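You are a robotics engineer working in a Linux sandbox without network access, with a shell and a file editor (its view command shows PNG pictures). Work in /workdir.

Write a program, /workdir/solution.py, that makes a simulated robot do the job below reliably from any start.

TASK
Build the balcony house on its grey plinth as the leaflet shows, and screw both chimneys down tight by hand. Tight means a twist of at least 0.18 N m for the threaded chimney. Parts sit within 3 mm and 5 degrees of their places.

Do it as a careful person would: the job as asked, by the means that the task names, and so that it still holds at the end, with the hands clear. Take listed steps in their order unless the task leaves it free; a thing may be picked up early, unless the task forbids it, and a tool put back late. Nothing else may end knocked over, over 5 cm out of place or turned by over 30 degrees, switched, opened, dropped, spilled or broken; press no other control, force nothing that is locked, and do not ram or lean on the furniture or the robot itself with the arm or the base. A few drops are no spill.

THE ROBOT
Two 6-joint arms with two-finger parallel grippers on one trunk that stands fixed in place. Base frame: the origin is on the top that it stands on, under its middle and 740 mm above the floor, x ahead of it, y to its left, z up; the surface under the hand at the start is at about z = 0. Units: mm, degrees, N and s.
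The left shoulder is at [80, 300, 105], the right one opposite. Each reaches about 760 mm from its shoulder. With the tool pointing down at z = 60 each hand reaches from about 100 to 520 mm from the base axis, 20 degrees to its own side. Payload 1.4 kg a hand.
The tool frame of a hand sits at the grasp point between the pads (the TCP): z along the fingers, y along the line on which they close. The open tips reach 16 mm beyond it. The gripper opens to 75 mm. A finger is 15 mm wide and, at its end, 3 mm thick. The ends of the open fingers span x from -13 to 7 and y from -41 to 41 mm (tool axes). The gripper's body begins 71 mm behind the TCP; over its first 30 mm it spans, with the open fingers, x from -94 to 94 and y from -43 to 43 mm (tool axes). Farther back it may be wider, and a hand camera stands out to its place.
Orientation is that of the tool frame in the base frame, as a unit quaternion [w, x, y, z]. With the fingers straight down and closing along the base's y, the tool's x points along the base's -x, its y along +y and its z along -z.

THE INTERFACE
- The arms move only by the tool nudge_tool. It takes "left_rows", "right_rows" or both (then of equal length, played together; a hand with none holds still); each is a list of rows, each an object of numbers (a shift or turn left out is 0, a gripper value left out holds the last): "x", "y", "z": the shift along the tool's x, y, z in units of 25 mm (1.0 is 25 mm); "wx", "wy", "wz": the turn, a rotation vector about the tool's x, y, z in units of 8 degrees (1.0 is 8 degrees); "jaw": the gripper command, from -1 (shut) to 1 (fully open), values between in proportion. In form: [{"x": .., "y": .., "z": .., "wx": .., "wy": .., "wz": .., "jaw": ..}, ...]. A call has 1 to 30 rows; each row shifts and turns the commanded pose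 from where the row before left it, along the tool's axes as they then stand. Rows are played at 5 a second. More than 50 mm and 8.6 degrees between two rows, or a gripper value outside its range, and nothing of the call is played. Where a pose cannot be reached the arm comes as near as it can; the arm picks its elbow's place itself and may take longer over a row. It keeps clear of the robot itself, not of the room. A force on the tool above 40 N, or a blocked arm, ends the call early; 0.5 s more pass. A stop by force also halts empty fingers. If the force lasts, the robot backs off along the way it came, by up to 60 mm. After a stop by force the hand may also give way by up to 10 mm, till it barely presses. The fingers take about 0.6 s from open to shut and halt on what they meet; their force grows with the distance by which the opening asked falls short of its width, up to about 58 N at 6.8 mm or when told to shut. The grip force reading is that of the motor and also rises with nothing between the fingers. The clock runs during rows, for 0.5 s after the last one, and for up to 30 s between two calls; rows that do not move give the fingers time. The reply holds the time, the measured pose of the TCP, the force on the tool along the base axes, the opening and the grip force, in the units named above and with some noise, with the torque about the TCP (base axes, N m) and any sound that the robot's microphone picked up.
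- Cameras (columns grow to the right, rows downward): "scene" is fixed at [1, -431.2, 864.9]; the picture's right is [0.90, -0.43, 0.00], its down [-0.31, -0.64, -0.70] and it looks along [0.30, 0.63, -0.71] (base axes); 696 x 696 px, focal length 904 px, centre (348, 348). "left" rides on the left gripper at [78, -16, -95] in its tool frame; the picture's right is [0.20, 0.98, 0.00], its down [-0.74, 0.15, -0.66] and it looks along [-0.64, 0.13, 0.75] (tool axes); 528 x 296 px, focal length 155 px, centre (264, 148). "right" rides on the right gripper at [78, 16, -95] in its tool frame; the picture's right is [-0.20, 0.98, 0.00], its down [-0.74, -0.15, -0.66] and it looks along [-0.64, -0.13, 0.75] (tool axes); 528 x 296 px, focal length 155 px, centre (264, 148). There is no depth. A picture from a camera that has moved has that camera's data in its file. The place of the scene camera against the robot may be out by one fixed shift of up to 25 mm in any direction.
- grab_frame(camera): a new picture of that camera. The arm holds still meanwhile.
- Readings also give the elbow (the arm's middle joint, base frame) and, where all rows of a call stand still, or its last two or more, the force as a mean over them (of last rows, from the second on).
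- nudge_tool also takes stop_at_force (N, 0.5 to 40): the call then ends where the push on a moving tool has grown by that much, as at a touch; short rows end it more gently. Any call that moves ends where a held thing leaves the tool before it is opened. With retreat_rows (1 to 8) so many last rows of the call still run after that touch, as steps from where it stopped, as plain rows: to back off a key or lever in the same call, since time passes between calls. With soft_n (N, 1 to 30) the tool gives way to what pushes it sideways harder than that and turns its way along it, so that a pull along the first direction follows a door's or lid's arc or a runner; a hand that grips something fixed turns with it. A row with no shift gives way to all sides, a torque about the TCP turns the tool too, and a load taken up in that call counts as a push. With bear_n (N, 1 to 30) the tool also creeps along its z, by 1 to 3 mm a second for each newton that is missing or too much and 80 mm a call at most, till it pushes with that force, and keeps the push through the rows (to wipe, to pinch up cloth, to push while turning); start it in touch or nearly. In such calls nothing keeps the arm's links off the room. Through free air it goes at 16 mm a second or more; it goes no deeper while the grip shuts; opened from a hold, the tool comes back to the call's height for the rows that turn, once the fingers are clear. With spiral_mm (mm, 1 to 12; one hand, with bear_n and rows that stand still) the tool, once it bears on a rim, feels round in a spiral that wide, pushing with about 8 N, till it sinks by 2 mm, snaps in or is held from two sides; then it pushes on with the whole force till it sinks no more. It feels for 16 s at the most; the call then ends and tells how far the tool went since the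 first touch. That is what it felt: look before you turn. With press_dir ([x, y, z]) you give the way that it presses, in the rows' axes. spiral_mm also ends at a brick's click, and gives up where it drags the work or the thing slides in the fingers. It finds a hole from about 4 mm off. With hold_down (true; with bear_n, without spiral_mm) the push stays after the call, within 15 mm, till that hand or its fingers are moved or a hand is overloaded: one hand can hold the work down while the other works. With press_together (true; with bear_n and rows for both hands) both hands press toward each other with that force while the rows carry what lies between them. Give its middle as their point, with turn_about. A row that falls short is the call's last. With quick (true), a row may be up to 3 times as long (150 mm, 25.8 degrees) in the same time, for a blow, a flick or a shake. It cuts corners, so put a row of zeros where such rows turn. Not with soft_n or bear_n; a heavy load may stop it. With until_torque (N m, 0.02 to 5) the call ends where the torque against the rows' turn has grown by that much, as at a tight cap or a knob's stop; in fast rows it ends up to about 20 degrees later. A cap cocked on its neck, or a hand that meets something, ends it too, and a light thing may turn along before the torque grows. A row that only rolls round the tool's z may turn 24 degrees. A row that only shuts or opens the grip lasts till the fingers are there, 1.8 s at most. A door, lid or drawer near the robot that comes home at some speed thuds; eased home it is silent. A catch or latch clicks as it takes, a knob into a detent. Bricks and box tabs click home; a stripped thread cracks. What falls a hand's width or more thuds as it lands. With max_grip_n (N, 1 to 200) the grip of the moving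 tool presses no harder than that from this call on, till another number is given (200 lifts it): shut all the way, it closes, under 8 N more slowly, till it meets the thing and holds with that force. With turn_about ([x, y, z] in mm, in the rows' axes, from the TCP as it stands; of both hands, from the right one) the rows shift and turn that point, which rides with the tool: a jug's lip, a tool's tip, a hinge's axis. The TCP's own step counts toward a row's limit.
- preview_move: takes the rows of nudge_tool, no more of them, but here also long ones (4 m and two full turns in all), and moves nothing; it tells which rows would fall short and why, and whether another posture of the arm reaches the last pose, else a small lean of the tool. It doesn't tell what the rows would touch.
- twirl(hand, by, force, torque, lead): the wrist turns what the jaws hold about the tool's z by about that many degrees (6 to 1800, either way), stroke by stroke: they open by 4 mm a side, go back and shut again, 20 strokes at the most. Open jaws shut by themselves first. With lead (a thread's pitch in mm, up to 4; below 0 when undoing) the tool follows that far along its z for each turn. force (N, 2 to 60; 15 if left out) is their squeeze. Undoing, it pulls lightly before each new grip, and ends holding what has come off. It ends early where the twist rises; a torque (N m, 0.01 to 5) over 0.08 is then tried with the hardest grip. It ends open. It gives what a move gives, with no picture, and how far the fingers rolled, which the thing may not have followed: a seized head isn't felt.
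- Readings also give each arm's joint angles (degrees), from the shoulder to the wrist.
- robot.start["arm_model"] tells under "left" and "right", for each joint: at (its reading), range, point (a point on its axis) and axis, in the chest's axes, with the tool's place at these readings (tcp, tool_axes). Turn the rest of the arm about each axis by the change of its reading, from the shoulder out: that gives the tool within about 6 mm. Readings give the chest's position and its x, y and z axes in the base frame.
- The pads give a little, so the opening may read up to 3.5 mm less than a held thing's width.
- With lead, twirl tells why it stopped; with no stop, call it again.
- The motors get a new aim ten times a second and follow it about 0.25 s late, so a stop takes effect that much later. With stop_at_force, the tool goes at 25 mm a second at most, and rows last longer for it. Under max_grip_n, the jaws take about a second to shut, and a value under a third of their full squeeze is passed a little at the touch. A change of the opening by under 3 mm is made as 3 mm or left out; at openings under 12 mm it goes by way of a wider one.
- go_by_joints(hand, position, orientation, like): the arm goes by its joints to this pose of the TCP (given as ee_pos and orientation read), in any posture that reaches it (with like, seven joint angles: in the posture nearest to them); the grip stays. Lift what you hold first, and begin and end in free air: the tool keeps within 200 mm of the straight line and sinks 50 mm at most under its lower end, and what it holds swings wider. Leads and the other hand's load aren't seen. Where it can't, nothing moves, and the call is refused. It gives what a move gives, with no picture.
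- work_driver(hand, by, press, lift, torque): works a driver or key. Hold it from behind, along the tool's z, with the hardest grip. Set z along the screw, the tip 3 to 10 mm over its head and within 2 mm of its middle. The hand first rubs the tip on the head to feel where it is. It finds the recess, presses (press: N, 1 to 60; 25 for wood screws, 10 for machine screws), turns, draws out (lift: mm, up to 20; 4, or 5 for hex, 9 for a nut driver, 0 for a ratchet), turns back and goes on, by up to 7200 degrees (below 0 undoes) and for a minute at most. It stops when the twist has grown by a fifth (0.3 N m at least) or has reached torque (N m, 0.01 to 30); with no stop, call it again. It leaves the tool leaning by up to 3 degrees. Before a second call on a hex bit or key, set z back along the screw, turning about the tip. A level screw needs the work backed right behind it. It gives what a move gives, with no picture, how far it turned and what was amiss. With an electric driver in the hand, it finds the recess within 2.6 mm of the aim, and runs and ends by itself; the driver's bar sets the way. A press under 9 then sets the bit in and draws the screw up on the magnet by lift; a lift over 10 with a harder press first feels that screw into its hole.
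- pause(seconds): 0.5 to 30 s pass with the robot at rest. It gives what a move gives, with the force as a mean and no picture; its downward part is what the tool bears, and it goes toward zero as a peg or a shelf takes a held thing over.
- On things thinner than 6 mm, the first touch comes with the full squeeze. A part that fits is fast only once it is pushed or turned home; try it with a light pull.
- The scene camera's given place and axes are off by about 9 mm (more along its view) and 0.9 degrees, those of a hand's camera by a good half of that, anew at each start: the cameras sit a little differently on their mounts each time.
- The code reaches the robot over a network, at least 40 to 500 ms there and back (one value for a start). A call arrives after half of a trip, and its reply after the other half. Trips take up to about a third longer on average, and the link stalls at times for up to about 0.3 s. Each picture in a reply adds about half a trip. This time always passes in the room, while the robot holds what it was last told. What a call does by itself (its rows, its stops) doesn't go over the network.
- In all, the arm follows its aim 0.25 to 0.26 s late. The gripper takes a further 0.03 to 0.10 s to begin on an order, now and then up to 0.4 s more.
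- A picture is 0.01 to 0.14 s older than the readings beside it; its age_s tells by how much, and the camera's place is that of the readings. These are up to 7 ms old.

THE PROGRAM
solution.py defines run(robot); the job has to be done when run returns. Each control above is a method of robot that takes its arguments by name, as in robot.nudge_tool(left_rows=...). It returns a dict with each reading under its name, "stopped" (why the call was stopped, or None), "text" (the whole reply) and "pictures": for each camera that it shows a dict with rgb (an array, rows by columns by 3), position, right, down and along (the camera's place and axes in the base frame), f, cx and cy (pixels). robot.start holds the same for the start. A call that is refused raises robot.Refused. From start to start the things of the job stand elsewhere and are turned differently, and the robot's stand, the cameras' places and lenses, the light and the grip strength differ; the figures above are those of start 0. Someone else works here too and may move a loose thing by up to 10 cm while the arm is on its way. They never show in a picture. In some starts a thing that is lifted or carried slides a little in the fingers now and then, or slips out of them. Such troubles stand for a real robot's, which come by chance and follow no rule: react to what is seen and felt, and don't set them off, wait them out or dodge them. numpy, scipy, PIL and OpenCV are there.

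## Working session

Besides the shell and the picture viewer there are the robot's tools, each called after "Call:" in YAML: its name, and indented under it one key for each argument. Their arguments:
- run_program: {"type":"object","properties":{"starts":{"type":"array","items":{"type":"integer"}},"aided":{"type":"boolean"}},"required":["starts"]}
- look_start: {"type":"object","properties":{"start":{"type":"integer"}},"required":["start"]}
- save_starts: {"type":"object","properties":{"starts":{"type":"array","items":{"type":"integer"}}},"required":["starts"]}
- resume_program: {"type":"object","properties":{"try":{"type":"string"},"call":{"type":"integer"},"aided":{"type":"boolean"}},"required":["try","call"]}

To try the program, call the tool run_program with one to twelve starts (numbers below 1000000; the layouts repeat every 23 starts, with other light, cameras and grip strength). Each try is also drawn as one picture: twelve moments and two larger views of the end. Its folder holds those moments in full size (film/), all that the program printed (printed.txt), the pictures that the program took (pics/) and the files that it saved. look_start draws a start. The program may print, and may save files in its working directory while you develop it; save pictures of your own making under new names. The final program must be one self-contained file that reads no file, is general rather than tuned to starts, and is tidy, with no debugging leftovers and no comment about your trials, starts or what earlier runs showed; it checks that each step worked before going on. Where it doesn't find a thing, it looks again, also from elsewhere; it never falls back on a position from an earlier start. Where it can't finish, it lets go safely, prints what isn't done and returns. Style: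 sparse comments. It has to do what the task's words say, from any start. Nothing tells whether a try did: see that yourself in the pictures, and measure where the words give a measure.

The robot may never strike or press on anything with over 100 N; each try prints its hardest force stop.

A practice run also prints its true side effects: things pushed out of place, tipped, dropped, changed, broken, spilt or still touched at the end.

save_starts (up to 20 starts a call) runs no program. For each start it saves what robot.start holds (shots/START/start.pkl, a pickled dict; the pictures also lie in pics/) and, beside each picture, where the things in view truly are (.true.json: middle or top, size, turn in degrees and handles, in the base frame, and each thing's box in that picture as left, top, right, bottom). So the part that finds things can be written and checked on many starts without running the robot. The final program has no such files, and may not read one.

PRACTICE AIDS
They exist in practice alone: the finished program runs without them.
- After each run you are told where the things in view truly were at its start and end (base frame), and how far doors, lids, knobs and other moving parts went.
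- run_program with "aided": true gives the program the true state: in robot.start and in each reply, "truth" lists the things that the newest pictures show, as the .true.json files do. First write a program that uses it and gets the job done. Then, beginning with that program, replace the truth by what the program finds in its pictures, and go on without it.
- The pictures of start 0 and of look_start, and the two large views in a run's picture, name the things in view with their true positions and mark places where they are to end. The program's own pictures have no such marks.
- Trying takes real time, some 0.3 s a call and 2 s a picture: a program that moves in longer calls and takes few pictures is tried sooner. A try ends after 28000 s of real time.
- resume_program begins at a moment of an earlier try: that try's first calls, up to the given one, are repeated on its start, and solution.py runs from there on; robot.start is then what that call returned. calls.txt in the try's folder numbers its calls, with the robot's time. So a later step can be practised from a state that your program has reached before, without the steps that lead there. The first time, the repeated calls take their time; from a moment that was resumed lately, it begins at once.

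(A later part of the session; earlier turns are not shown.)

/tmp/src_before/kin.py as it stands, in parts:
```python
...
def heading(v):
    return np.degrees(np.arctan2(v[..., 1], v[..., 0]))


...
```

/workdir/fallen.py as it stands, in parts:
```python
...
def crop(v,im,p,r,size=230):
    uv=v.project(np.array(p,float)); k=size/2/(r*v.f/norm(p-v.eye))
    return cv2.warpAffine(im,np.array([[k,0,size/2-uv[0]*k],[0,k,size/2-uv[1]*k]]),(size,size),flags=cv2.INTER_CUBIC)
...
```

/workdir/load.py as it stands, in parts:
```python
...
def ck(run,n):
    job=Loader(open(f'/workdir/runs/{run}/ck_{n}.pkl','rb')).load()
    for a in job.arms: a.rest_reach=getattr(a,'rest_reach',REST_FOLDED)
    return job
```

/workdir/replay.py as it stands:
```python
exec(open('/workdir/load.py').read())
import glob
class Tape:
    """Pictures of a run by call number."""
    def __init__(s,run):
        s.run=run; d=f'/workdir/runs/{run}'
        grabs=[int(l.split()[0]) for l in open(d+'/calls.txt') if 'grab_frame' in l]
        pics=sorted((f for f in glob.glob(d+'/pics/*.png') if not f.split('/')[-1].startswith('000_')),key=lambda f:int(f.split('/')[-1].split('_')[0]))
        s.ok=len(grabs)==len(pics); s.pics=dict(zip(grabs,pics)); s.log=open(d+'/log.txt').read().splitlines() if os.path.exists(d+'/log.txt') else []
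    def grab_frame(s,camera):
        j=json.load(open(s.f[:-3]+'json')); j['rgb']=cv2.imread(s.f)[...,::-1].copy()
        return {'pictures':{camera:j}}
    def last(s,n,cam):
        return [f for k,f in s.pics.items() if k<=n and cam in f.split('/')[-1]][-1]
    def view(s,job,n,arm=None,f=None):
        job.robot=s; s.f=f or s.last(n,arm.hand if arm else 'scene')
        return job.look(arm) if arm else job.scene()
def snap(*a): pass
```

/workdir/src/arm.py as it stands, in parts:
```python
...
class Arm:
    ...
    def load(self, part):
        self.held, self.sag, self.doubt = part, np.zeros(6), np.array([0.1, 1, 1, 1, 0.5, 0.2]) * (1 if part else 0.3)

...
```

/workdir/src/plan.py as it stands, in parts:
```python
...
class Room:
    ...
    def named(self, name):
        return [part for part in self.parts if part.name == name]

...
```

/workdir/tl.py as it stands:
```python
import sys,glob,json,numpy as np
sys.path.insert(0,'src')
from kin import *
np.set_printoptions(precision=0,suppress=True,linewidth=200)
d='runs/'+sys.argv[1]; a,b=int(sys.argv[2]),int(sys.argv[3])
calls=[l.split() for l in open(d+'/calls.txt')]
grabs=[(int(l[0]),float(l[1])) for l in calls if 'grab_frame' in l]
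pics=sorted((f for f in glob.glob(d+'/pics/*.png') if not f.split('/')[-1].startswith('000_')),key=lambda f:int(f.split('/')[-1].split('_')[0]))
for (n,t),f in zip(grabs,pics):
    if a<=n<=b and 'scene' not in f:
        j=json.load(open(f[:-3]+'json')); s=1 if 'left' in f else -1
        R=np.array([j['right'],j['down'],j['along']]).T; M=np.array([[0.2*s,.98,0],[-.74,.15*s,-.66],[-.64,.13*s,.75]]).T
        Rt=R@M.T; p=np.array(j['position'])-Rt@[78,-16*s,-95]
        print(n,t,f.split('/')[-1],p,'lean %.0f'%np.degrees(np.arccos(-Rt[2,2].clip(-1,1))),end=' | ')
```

View /workdir/v/m.jpg

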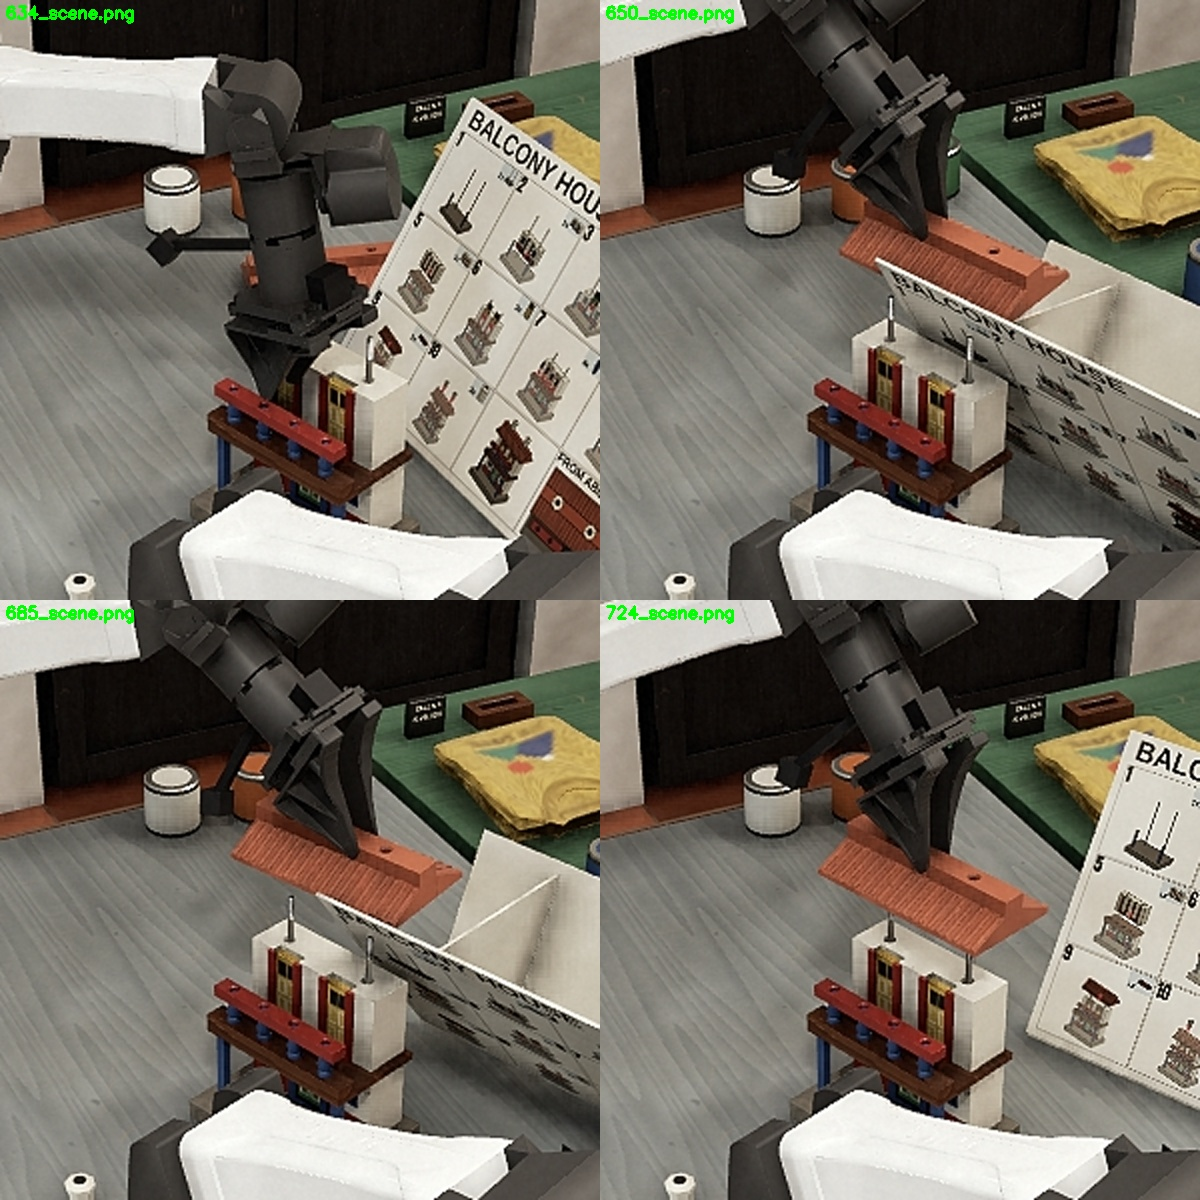

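```bash
cd /workdir && cat > sc.py <<'E'
import sys,cv2,glob,numpy as np
d=sys.argv[1]; crop=eval(sys.argv[2]); T=[]
fs=sorted(glob.glob(f'runs/{d}/pics/*_scene.png'),key=lambda s:int(s.split('/')[-1].split('_')[0])); ns=np.array([int(s.split('/')[-1].split('_')[0]) for s in fs])
for n in sys.argv[3:]:
    f=fs[abs(ns-int(n)).argmin()]; im=cv2.imread(f)
    im=cv2.resize(im[crop[1]:crop[3],crop[0]:crop[2]],(380,380),interpolation=cv2.INTER_AREA)
    cv2.putText(im,f.split('/')[-1][:-10],(5,18),0,0.6,(0,255,0),2); T.append(im)
while len(T)%4: T.append(0*T[0])
cv2.imwrite('v/m.jpg',np.vstack([np.hstack(T[k:k+4]) for k in range(0,len(T),4)]))
E
python sc.py 037_start155 "(196,130,696,630)" 0 40 130 170 220 270 330 400 480 563 634 1017
```

```text
(no output)
```

View /workdir/v/m.jpg

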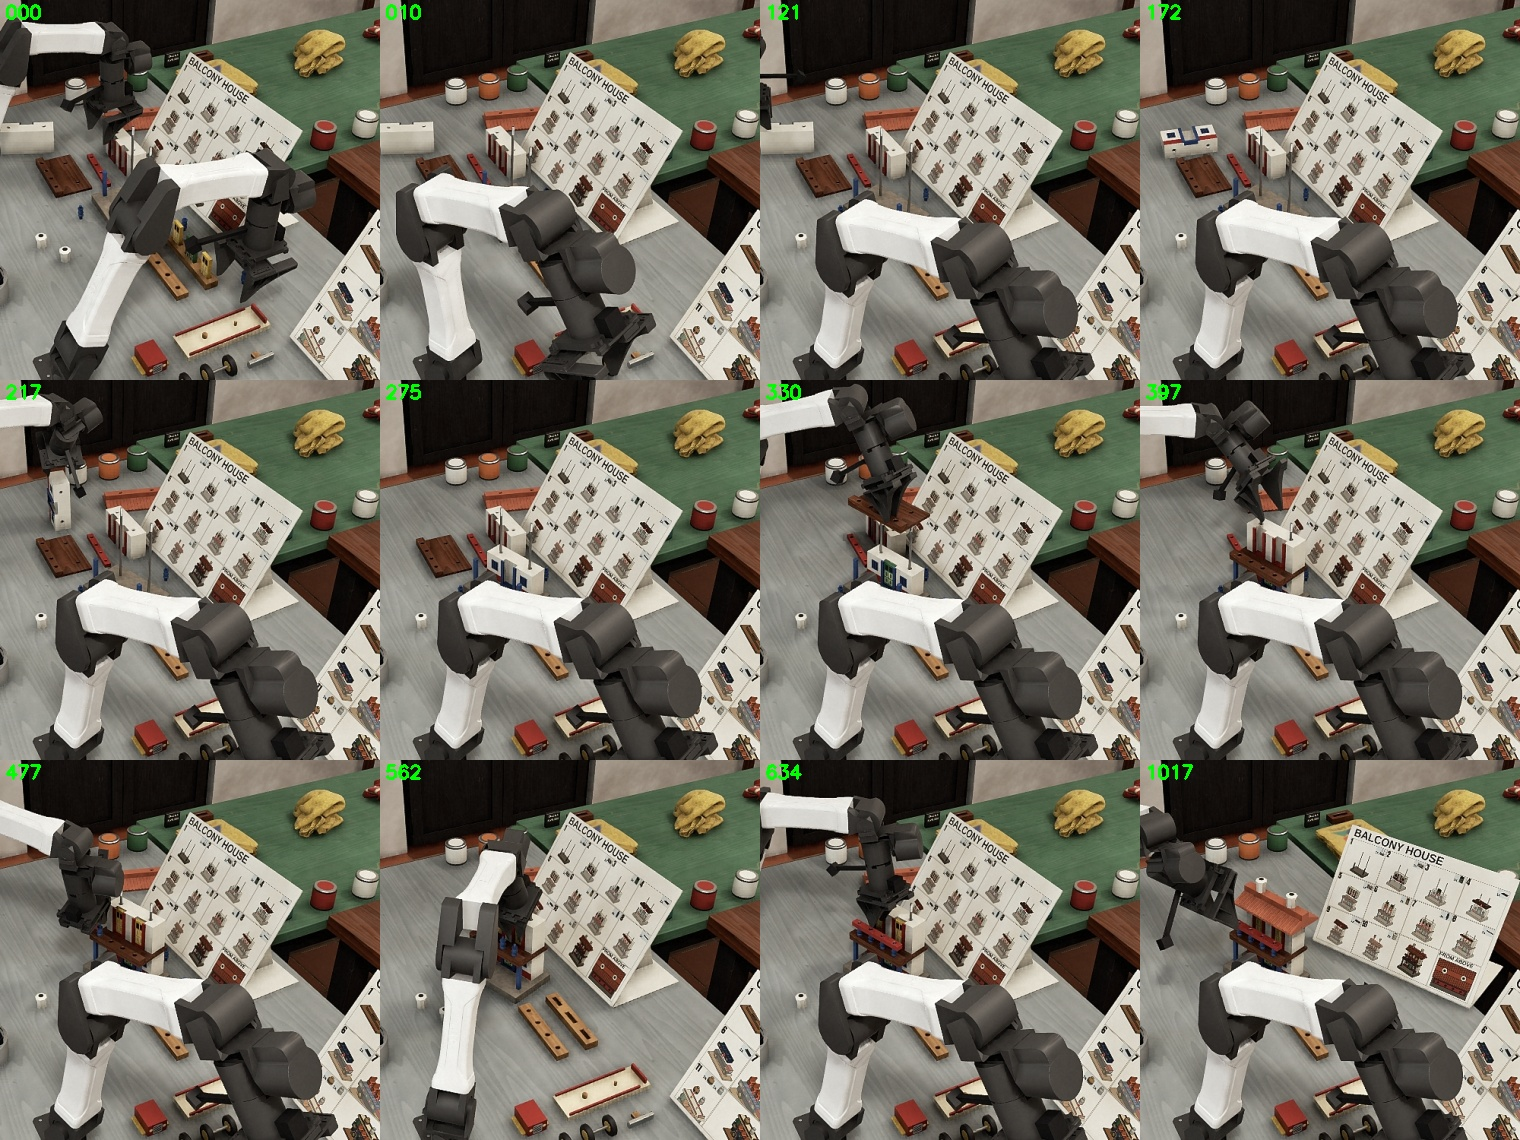

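```bash
cd /workdir; cat > lf.py <<'E'
exec(open('/workdir/replay.py').read())
rows=[]
for d in sorted(glob.glob('runs/0[23]*')):
    run=d.split('/')[-1]
    if run[:3] not in sys.argv[1:]: continue
    cks=sorted(int(f.split('_')[-1][:-4]) for f in glob.glob(f'{d}/ck_*.pkl'))
    if len(cks)<2 or cks[0]: continue
    try: job=ck(run,cks[1])
    except Exception as e: print(run,e); continue
    s=int(run.split('start')[1])
    rows.append((s%23,run,sorted([(*p.T[:2,3].round().astype(int).tolist(),round(float(heading(p.T[:,0])))) for p in job.named('leaflet')],key=lambda r:-r[1])))
for k,g in itertools.groupby(sorted(rows),key=lambda r:r[0]): print(k,[(r[1].split('start')[1],r[2]) for r in g])
E
timeout 500 python lf.py 019 020 023 033 035 036
```

```text
0 [('46', [(645, 157, -90)]), ('115', [(638, 157, -90)]), ('138', [(646, 168, -90)])]
1 [('116', [(650, -194, -90)]), ('139', [(669, -200, -88)])]
2 [('48', [(641, 106, -89)]), ('117', [(639, 106, -91)]), ('140', [(656, 118, -92)])]
3 [('72', [(656, -202, -89), (597, -882, -88)]), ('118', [(640, -201, -89), (589, -884, -88)]), ('141', [(657, -216, -90)])]
4 [('50', [(622, -214, -89)]), ('73', [(636, -222, -91), (606, -895, -90)]), ('119', [(653, -204, -88), (609, -873, -88)]), ('142', [(619, -189, -93)])]
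5 [('51', [(646, 245, -89)]), ('74', [(655, 254, -87)]), ('120', [(637, 236, -87)]), ('143', [(630, 236, -88)])]
6 [('75', [(675, 221, -88)]), ('121', [(660, 203, -91)]), ('144', [(662, 209, -90)])]
7 [('53', [(616, -246, -94)]), ('76', [(621, -240, -94)]), ('122', [(622, -234, -94)]), ('145', [(629, -229, -93), (599, -876, -89)])]
8 [('77', [(620, 154, -90)]), ('146', [(606, 150, -90)])]
9 [('78', [(643, 200, -90)]), ('124', [(653, 215, -90)])]
10 [('79', [(645, 94, -89)]), ('125', [(642, 83, -93)])]
11 [('57', [(650, 201, -90), (669, -517, -86)]), ('80', [(649, 203, -89), (595, -479, -89)]), ('126', [(603, 184, -93)]), ('126', [(649, 204, -89), (636, -477, -90)])]
12 [('81', [(655, -206, -90)]), ('127', [(655, -187, -90), (594, -860, -90)])]
13 [('59', [(652, -208, -91), (590, -898, -91)]), ('105', [(640, -194, -91), (580, -886, -90)]), ('128', [(640, -191, -91), (584, -886, -90)])]
14 [('129', [(634, 162, -91)])]
15 [('61', [(647, -198, -89)]), ('130', [(638, -208, -87)])]
16 [('62', [(652, -190, -88)]), ('131', [(652, -192, -90)])]
17 [('132', [(643, 121, -87), (598, -574, -90)])]
18 [('41', [(634, 126, -89), (597, -555, -90)]), ('110', [(635, 104, -92)]), ('133', [(628, 97, -90)])]
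19 [('42', [(667, -224, -90), (612, -910, -90)]), ('111', [(641, -201, -89)]), ('134', [(657, -203, -90), (601, -882, -88)])]
20 [('43', [(647, 206, -90)]), ('135', [(642, 220, -91)])]
21 [('44', [(639, 137, -87)]), ('136', [(635, 158, -88)])]
22 [('45', [(651, 120, -91)]), ('114', [(645, 101, -92), (616, -585, -88)]), ('137', [(654, 91, -91)])]
```

```bash
cd /workdir && sed -n 330,576p src/plan.py
```

```text
                i, cost, least = (x[alive & (least > 0)] for x in (i, cost, least))
            if len(i):
                among_clutter = -gaps(apply_all(flat[i], centres[bulky]), radii[bulky], self.clutter(), 0)
                costs[i] = cost + 8 / (least + 2) + 15 * (flat[i, 2, 2] + 0.55).clip(0) + 0.7 * among_clutter
        return costs.reshape(tools.shape[:-2])

    def low_route(self, arm, goal, droop):
        """A way that keeps the held part level and near the free table, so that it can't fall far."""
        load, obstacles, ends = carried(arm, droop), self.obstacles(arm), np.array([arm.tool, goal])
        points, D = apply_all(ends, load), goal @ inv(arm.tool)
        (here, there), lows = points.mean(1) * (1, 1, 0), points[..., 2].min(1)
        levels = np.sort(np.r_[lows, np.arange(CARRY_HEIGHT, 285, 28)])
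        swivel = math.degrees(math.atan2(D[1, 0] - D[0, 1], D[0, 0] + D[1, 1]))
        tilt = rotvec((rz(-swivel) @ D)[:3, :3])
        for yaw in (swivel, swivel - math.copysign(360, swivel)):
            last = int(max(norm(there - here) / 30, math.hypot(yaw, norm(tilt)) / 7.5)) + 2
            cells = np.intp(lattice(range(last + 1), range(-6, 7), range(len(levels)))).reshape(-1, 3)
            share = cells[:, :1] / last
            tools = rz(yaw * share[:, 0]) @ turned_about(0 * UP, tilt * share) @ arm.tool
            wanted = here + share * (there - here) + 28 * cells[:, 1:2] * unit(np.cross(UP, there - here))
            tools[:, :3, 3] = wanted - tools[:, :3, :3] @ load.mean(0)
            tools[:, 2, 3] = levels[cells[:, 2]] - (tools[:, 2, :3] @ load.T).min(1)
            q = arm.joints(tools)
            column = (cells[:, 0] % last == 0) & (cells[:, 1] == 0)
            cells, tools, q, column = (x[column | (leeway(q) > 0)] for x in (cells, tools, q, column))
            first, final = (norm(cells - (k * last, 0, levels.searchsorted(lows[k]))).argmin() for k in (0, 1))
            free = self.clearance(arm, q, arm.width, obstacles + self.clutter(), 4, load) > 7
            free[column] = (self.clearance(arm, q[column], arm.width, obstacles) > -2) & (leeway(q[column]) > -4)
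            cost = 1 + levels[cells[:, 2]].clip(0, 160) / 25 + 4 * (1 - gaps(apply_all(tools, load), 0, obstacles, 32).clip(0) / 32) * 3
            a, b = cKDTree(cells).query_pairs(1.8, output_type="ndarray").T
            jump = abs(q[a] - q[b]).max(1)
            length = (np.maximum(norm(tools[a, :3, 3] - tools[b, :3, 3]), 4 * jump) + 1) * (cost[a] + cost[b])
            for _ in range(8):
                open_ = free[a] & free[b] & (jump < 30)
                graph = coo_matrix((length[open_], (a[open_], b[open_])), (len(q), len(q)))
                onward, nodes = dijkstra(graph, False, final, True)[1], [first]
                while onward[nodes[-1]] >= 0:
                    nodes.append(onward[nodes[-1]])
                if nodes[-1] != final:
                    break
                hops = np.array([nodes[:-1], nodes[1:]])
                tight = self.clearance(arm, q[hops].mean(0), arm.width, obstacles, 0, load) < 5
                hit = hops[tight & ~column[hops]]
                if not len(hit):
                    return np.concatenate([between(arm, *q[hop], 42, 8.2)[1:] for hop in hops.T] + [q[[final]]])
                free[hit] = False
        log("no low route")  # DEV
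        return self.route(arm, arm.joints(goal))

    def route(self, arm, goal, opening=None):
        """A free way through joint space, with less room asked for near its ends."""
        obstacles, opening, load, ground = self.obstacles(arm), max(arm.width, opening or 0), carried(arm), self.unknown_height

        def room(q):
            return self.clearances(arm, q, opening, obstacles, ground, load)

        def free(a, b):
            q = between(arm, a, b, 14, 6)
            need = (at_ends[:, None] - 1.5 + 0.6 * norm(q[:, None] - ends)).min(2).clip(None, AMPLE - 0.1)
            return (room(q) >= need).all()

        ends = np.array([arm.q, goal])
        at_ends = room(ends)
        trees, link = ([[ends[0]]], [[ends[1]]]), list(ends) if free(*ends) else None
        for k in range(0 if link else 500):
            mine, theirs = trees[k % 2], trees[1 - k % 2]
            branch = mine[RANDOM.integers(len(mine))]
            step = (RANDOM.normal(size=6) * (0.6, 0.6, 0.7, 0.9, 0.6, 1) - (0, 0.5, 0.4, 0, 0, 0)) * min(9 + k / 2, 30)
            via = (branch[-1] + step + (theirs[0][0] - branch[-1]) * RANDOM.uniform(0, 1, 6) ** 2)
            via = via.clip(np.maximum(LOW, (-120, -45, 30, -80, 10, -180)), HIGH - (2, 2, 2, 4, 10, 4))
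            if room(via[None]).min() < AMPLE - 0.1 or not free(branch[-1], via):
                continue
            mine.append(branch + [via])
            near = sorted(theirs, key=lambda b: norm(b[-1] - via) + 15 * len(b))[:3]
            joined = next((mine[-1] + b[::-1] for b in near if free(via, b[-1])), None)
            if joined:
                link = joined[::-1] if k % 2 else joined
                break
        if link is None:
            raise Setback(f"no free way for the {arm.hand} arm")
        for k in range(len(link) - 2, 0, -1):
            if free(link[k - 1], link[k + 1]):
                del link[k]
        return np.concatenate([between(arm, a, b, 34, 8) for a, b in zip(link, link[1:])] + [ends[1:]])[1:]

    def travel(self, arm, goal, opening=None):
        arm.follow(self.route(arm, goal, opening), opening)

    def park(self, arm):
        if abs(arm.q - rest_joints(arm)).max() > 5:
            self.travel(arm, rest_joints(arm))

    def use(self, arm):
        self.park(arm.other)
        return arm

    def free_places(self, part, count, spare):
        """Random places on the kit's strip with room all round: where to let go, where the part then rests, costs."""
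        ways = [(T, T) for T in rests(part.name)[:None if spare else 1]]
        for T, rest in TIPPED.get(part.name, []) * spare:
            edge, rest = part.shape.corners[apply(T, part.shape.corners)[:, 2].argmin()], on_table(part.name, rest)
            ways += [(shift(apply(rest, edge) + 5 * UP) @ T @ shift(-edge), rest)] * 2
        ways = RANDOM.choice(np.array(ways), 1500)
        xy = RANDOM.uniform(*self.strip, (len(ways), 2))
        poses = (shift(np.c_[xy, np.zeros(len(xy))]) @ rz(RANDOM.uniform(0, 360, len(xy))))[:, None] @ ways
        luck = RANDOM.uniform(0, 15, len(poses))
        for k, stop in enumerate(self.chains.pop(part.name, [])):
            poses[k], luck[k] = stop[:2], 99
        points = apply_all(poses[:, 1], skin(part.name))
        tippy = (points[..., 2].max(1) / np.ptp(part.shape.corners, axis=0).min() - 1.6).clip(0)
        gap = gaps(points, 0, self.things([part]) + self.reserved + FEET, 30)
        gap *= ((points[..., :2] > self.strip[0]) & (points[..., :2] < self.strip[1])).all((1, 2))
        best = np.argsort(-gap - luck)
        best = best[gap[best] > 12][:count]
        return poses[best, 0], poses[best, 1], ((30 - gap) / 6 + tippy)[best]

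    def reach_costs(self, name, poses, obstacles, rise=TABLE_RISE, spare=False, ways=SQUARELY):
        """Costs by pose, arm, grasp and way of taking that grasp."""
        tools, openings, costs = takes(name, spare, ways)
        tools, top = poses[..., None, None, :, :] @ tools, apply_all(poses, SHAPES[name].corners)[..., 2].max(-1)
        costs = np.where(top[..., None, None] - tools[..., 2, 3] < TABLE_RISE - 35, costs, np.inf)
        return np.stack([costs + self.strain(arm, tools, openings, obstacles, rise) for arm in self.arms], -3)

    def blocker(self, part, pose, **how):
        """A loose part that keeps the hands from a pose."""
        near = sorted((p for p in self.loose() if p is not part), key=lambda p: norm(p.middle - pose[:3, 3]))
        for k, other in enumerate(near[:7]):
            if self.reach_costs(part.name, pose, self.things([part] + near[:k + 1]), **how).min() < np.inf:
                return other
        raise Stuck(part) if pose is part.T else Setback(f"neither hand can get at the place of the {part.name}")

    def next_leg(self, part, goal=None, rise=0.0, depth=0):
        """The next carry that brings a part nearer to its goal, or with none out of the way."""
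        obstacles = self.things([part])
        if depth > 3:
            raise Setback(f"the {part.name} is hemmed in")
        if goal is not None and self.reach_costs(part.name, goal, obstacles, rise).min() == np.inf:
            return self.next_leg(self.blocker(part, goal, rise=rise), depth=depth + 1)
        for spare, ways in itertools.product((False, True)[part.upset:], (SQUARELY, ANYHOW)):
            start = self.reach_costs(part.name, part.world, obstacles, spare=spare, ways=ways)
            leg = start.min() < np.inf and self.first_leg(part, goal, rise, spare, ways, start)
            if leg:
                return leg
        return self.next_leg(self.blocker(part, part.T, spare=True, ways=ANYHOW), depth=depth + 1)

    def first_leg(self, part, goal, rise, spare, ways, start):
        """Tries ever more places to change the grasp at, till a short chain of carries is found."""
        reach = functools.partial(self.reach_costs, part.name, obstacles=self.things([part]), spare=spare)
        count = np.clip((9000 if spare else 2500) * len(ways) // start[0].size, 6, 60)
        start = start + RANDOM.uniform(0, 2 * min(self.setbacks, 4), start.shape)
        stops = [Stop(part.world, part.world, np.inf, np.inf, start, start)]
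        if goal is not None:
            arrive = reach(goal, rise=rise)
            arrive[self.arms.index(self.builder().other)] += 10
            stops.append(Stop(goal, goal, 0, 0, arrive, arrive))
        for batch in range(14):
            arrive, leave = (np.array([getattr(s, way).min(2).ravel() for s in stops]) for way in ("arrive", "leave"))
            legs = np.array([(arrive + row).min(1) for row in leave]) + LEG_COST + [s.cost for s in stops]
            to_go = np.array([s.to_go for s in stops])
            for _ in range(4):
                to_go = np.minimum(to_go, (legs + to_go).min(1))
            if to_go[0] < LEG_COST * (2.1 + 0.6 * batch if batch < 13 else 99):
                onward = (legs + to_go).argmin(1)
                n = onward[0]
                self.chains[part.name] = [stops[k] for k in (onward[n], onward[onward[n]]) if k > 1]
                (tools, widths, _), (tool, opening, _) = grasps(part.name, spare), takes(part.name, spare, ways)
                a, g = divmod((leave[0] + arrive[n]).argmin(), len(tools))
                k, twin = start[a, g].argmin(), twins(part.name)[stops[n].arrive[a, g].argmin()]
                self.dbg = batch, to_go[0], k % len(ways), spare  # DEV
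                return Leg(part, self.arms[a], tool[g, k], opening[g, k], tools[g], widths[g],
                           stops[n].place, stops[n].rest, twin, stops[n].place is goal)
            places, rested, costs = self.free_places(part, count, spare)
            for place, rest, cost, arrive in zip(places, rested, costs, reach(places)):
                leave = arrive if np.allclose(place, rest) else reach(rest)
                stops.append(Stop(place, rest, cost, 8 * LEG_COST * (goal is not None) + 8 * (rest[2, 2] < 0.9), arrive, leave))
        return None

    def plan_shove(self, part):
        """A push through a part's middle with the shut fingertips: the arm, its first pose and the slide."""
        points, others, n = apply(part.world, skin(part.name)), self.things([part]), 700
        slides = rz(RANDOM.uniform(0, 360, n))[:, :3, 0] * RANDOM.uniform(25, 110, (n, 1))
        room = np.array([gaps(points + share * slides[:, None], 0, others + FEET, 60) for share in np.linspace(0, 1, 9)])
        ends = (part.middle + slides)[:, :2]
        from_house = gaps((part.middle + slides)[:, None], 0, hulls("plinth", self.plinth.world), 90)
        gain = room[-1] / 3 + from_house / 5 - norm(slides) / 20 - norm(ends - ends.clip(*self.strip)) / 3
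        keep = np.nonzero((room > min(room[0, 0], 4) - 1.5).all(0))[0]
        keep, tries = RANDOM.choice(keep, 9000 * bool(len(keep))), []
        slides, ways = slides[keep], unit(slides[keep])
        hand, radii = hand_points("left", 0)
        tools = turned_about(0 * UP, RANDOM.uniform(-50, 50, (len(keep), 3)) * (1, 1, 0)) @ rz(
            RANDOM.uniform(0, 360, len(keep))) @ ry(180) @ shift(-14 * UP)
        back = ((part.middle - points) @ ways.T).max(0) + RANDOM.uniform(-8, 14, len(keep))
        tools = shift((part.middle - back[:, None] * ways) * (1, 1, 0)) @ tools
        tools = raised(tools, points[:, 2].min() + 1 - (apply_all(tools, hand)[..., 2] - radii).min(1))
        for arm in self.arms:
            cost = self.strain(arm, tools, 0, self.things(), TABLE_RISE) - gain[keep]
            for share in (1, 0.75, 0.5, 0.25):
                i = np.nonzero(cost < np.inf)[0]
                cost[i] += self.strain(arm, shift(share * slides[i]) @ tools[i], 0, others, TABLE_RISE * (share == 1)) / 4
            tries += [(cost[i], arm, tools[i], slides[i]) for i in np.argsort(cost)[:1] if cost[i] < np.inf]
        if not tries:
            raise Setback(f"neither hand can get at the {part.name}, even to push it")
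        return min(tries, key=lambda t: t[0])[1:]

    def builder(self):
        return min(self.arms, key=lambda arm: norm(arm.foot - self.plinth.middle))

    def handy(self, plinth, slack):
        out = plinth.world[:3, 3] - self.builder().foot
        skew = abs(wrap(heading(plinth.world[:, 1]) - heading(out)))
        return abs(skew - SITE_SKEW) < slack and abs(norm(out) - SITE_DISTANCE) < 35 + 2 * slack

    def shuts_in(self, site, without):
        """Whether a house on that site would keep the hands from a part."""
        house = hulls("plinth", site) + [(site @ shift((0, 15, 140)), np.array([85, 57, 50]), 0)]
        near = [p for p in self.loose() if p not in without and norm(p.middle - site[:3, 3]) < 220]
        return any(self.reach_costs(p.name, p.world, self.things([p, *without]) + house, spare=p.upset, ways=ANYHOW).min() > 12
                   for p in sorted(near, key=lambda p: norm(p.middle - site[:3, 3])))

    def plan_drag(self, plinth):
        """A way to slide the plinth to a handy pose that disturbs few parts."""
        arm, here, n = self.builder(), plinth.world, 1500
        bearing = heading(here[:3, 3] - arm.foot) + RANDOM.normal(0, 10, n)
        distance, skew = SITE_DISTANCE + RANDOM.uniform(-40, 35, n), SITE_SKEW * RANDOM.choice(BOTH, n)
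        slide = arm.foot + rz(bearing)[:, :3, 0] * distance[:, None] - here[:3, 3]
        swivel, share = wrap(bearing + skew - heading(here[:, 1])), np.linspace(0, 1, 13)
        bulge = RANDOM.normal(size=(n, 1, 3)) * (15, 15, 0) * np.sin(np.pi * share)[:, None]
        paths = shift(slide[:, None] * share[:, None] + bulge) @ here @ rz(
            swivel[:, None] * share ** RANDOM.uniform(1, 2, (n, 1)))
        cost = abs(swivel) / 40 + (norm(slide) + norm(bulge).max(1) + distance) / 80
        movable = [p for p in self.loose() if not p.racked]
        for part in self.parts:
            if part is not plinth and part.parent is None:
                gap, at_first = sweep_gaps(paths[:, 1:], part), sweep_gaps(paths[:1, :1], part)[0]
                cost += (3 if part in movable else 100) * (gap < min(9, at_first - 1)) - gap / 30
        tools, widths, grasp_costs = grasps("plinth")
        for _ in range(60):
            path = paths[cost.argmin()]
            cost += 50 * (apart(path[-1], paths[:, -1]) < np.array([[12], [20]])).all(0)
            gone = [p for p in movable if sweep_gaps(path[None, 1:], p)[0] < 9]
            obstacles, opening = self.things([plinth, *gone]), opening_for(widths)
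            total = grasp_costs + np.max([
                self.strain(arm, T @ tools, opening, obstacles + hulls("plinth", T), TABLE_RISE * (k in (0, len(path) - 1)))
                for k, T in enumerate(path)], 0)
            if total.min() < np.inf and not self.shuts_in(path[-1], [plinth, *gone]):
                return Drag(arm, tools[total.argmin()], widths[total.argmin()], path)
        raise Setback("found no way to turn the plinth")
```

```bash
cd /workdir && cat > lfmove.py <<'E'
# how far the house leaflet's print moved between first and last scene picture (px; 1 px ~ 1.2 mm)
import sys,glob,json,cv2,numpy as np
Y={0:160,1:-197,2:110,3:-205,4:-210,5:243,6:210,7:-237,8:152,9:207,10:90,11:202,12:-197,13:-197,14:162,15:-203,16:-191,17:121,18:108,19:-208,20:212,21:148,22:104}
sift=cv2.SIFT_create()
for pre in sys.argv[1:]:
    out=[]
    for d in sorted(glob.glob(f'runs/{pre}_*')):
        fs=sorted(glob.glob(f'{d}/pics/*_scene.png'),key=lambda s:int(s.split('/')[-1].split('_')[0]))
        if len(fs)<5: continue
        s=int(d.split('start')[1]); j=json.load(open(fs[2][:-3]+'json')); y=Y[s%23]; res=[]
        A,B=(cv2.imread(f,0) for f in (fs[2],fs[-1])); kb,db=sift.detectAndCompute(B,None)
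        for x0,y0 in((640,y),(590,y-685)):
            P=np.array([(x0-96,y0-200,10),(x0-96,y0+200,10),(x0+38,y0+200,255),(x0+38,y0-200,255)])-j['position']
            uv=np.c_[P@j['right'],P@j['down']]/(P@j['along'])[:,None]*j['f']+(j['cx'],j['cy'])
            m=cv2.fillConvexPoly(0*A,np.int32(uv),255); ka,da=sift.detectAndCompute(A,m)
            if len(ka)<8: continue
            g=[a for a,b in cv2.BFMatcher().knnMatch(da,db,2) if a.distance<0.7*b.distance]
            D=np.array([np.hypot(*np.subtract(ka[a.queryIdx].pt,kb[a.trainIdx].pt)) for a in g]+[999])
            res.append('%.1f(%d)'%(np.percentile(D,70),len(g)))
        out.append(f'{s}:'+'/'.join(res))
    print(pre,' '.join(out))
E
timeout 550 python lfmove.py 019 020 022 023 025 028 031 033 035 036 037
```

```text
019 26:0.6(94)/0.2(81) 29:0.2(88)/7.7(16) 31:0.1(386) 32:0.1(275) 33:0.1(487) 35:0.4(71)/0.2(32) 36:0.1(149)/0.1(45) 37:0.2(217) 38:0.1(154)/0.1(27) 39:0.1(140)/0.1(80) 40:0.1(457)/0.1(29) 47:0.2(61)/0.2(75)
020 41:0.2(85)/0.1(160) 42:0.1(136)/0.1(96) 43:0.2(259) 44:0.2(268) 45:0.3(153) 46:0.2(135)/0.2(5) 48:0.1(323) 50:0.1(295)/0.2(72) 51:4.3(171) 53:0.1(231) 57:0.1(162)/0.1(89) 59:0.1(307)/0.1(55)
022 60:0.1(309) 61:0.1(295)/0.2(35) 62:0.2(99)/0.1(136) 63:0.1(293)/0.2(9) 64:0.1(178) 65:0.2(41)/0.2(72) 66:0.2(260) 67:0.1(543) 68:0.1(154) 69:0.1(265) 70:11.3(187)/699.4(1) 71:0.1(368)
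023 61:0.2(295)/0.1(141) 62:0.1(114)/0.2(55) 72:0.2(113)/0.1(11) 73:0.1(101)/0.1(108) 74:0.1(119)/0.2(15) 75:0.2(108)/0.0(10) 76:0.1(202)/0.1(28) 77:0.2(354) 78:0.2(307) 79:0.1(248) 80:0.2(389) 81:0.2(145)/0.1(76)
025 82:0.1(209)/999.0(0) 83:0.2(269) 84:0.3(192)/0.2(139) 85:0.1(230)/0.1(64) 86:0.1(231) 87:0.1(223) 88:0.1(352)/0.1(64) 89:0.2(312) 90:0.2(298) 91:0.1(284) 92:0.1(281) 93:16.2(161)/0.1(49)
028 100:0.1(429) 101:0.1(327)/0.1(163) 102:0.1(349) 103:0.1(353) 104:0.2(135)/0.1(131) 108:0.1(154)/0.1(57) 94:0.2(72)/0.1(16) 95:0.1(176) 96:0.2(166)/0.2(68) 97:0.1(322) 98:0.2(195) 99:0.1(126)
031 105:0.2(130)/0.6(9) 106:0.1(225) 107:0.2(303)/0.1(65) 109:0.1(496) 110:0.1(364) 111:0.2(175)/0.2(72) 112:0.2(292) 113:0.2(396) 114:0.2(250) 115:0.2(250) 116:0.1(368) 123:0.1(232)
033 105:0.2(138)/0.2(28) 110:0.1(357) 111:0.2(203)/100.1(3) 114:0.2(213) 115:0.2(249) 116:7.1(252) 117:0.2(311) 118:0.1(203)/0.1(67) 119:0.3(131)/0.2(57) 120:0.1(177) 121:0.1(159) 122:0.2(151)
035 124:0.2(242) 125:0.1(225) 126:0.1(319) 127:0.1(131)/0.1(30) 128:0.1(163)/0.0(7) 129:0.1(303) 130:0.2(320)/0.1(24) 131:0.2(188)/0.1(18) 132:0.2(243)/0.1(134) 133:0.2(412) 134:0.1(146)/0.1(186) 135:0.1(282)
036 126:0.1(308) 136:0.2(362) 137:0.1(263) 138:0.2(253) 139:12.5(179)/0.3(100) 140:0.1(381) 141:0.2(238)/0.2(4) 142:0.1(349) 143:0.2(256) 144:0.1(220) 145:0.2(104)/0.1(29) 146:0.1(46)/0.2(28)
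037 147:0.1(358) 148:0.1(201) 149:0.1(295) 150:0.1(156)/0.1(48) 151:0.1(114)/0.1(91) 152:0.2(190) 153:0.1(265)/0.1(81) 154:0.1(145)/0.2(45) 155:90.1(37)/0.1(65) 156:0.2(347) 157:115.9(7)/0.1(25) 158:0.2(231)
```

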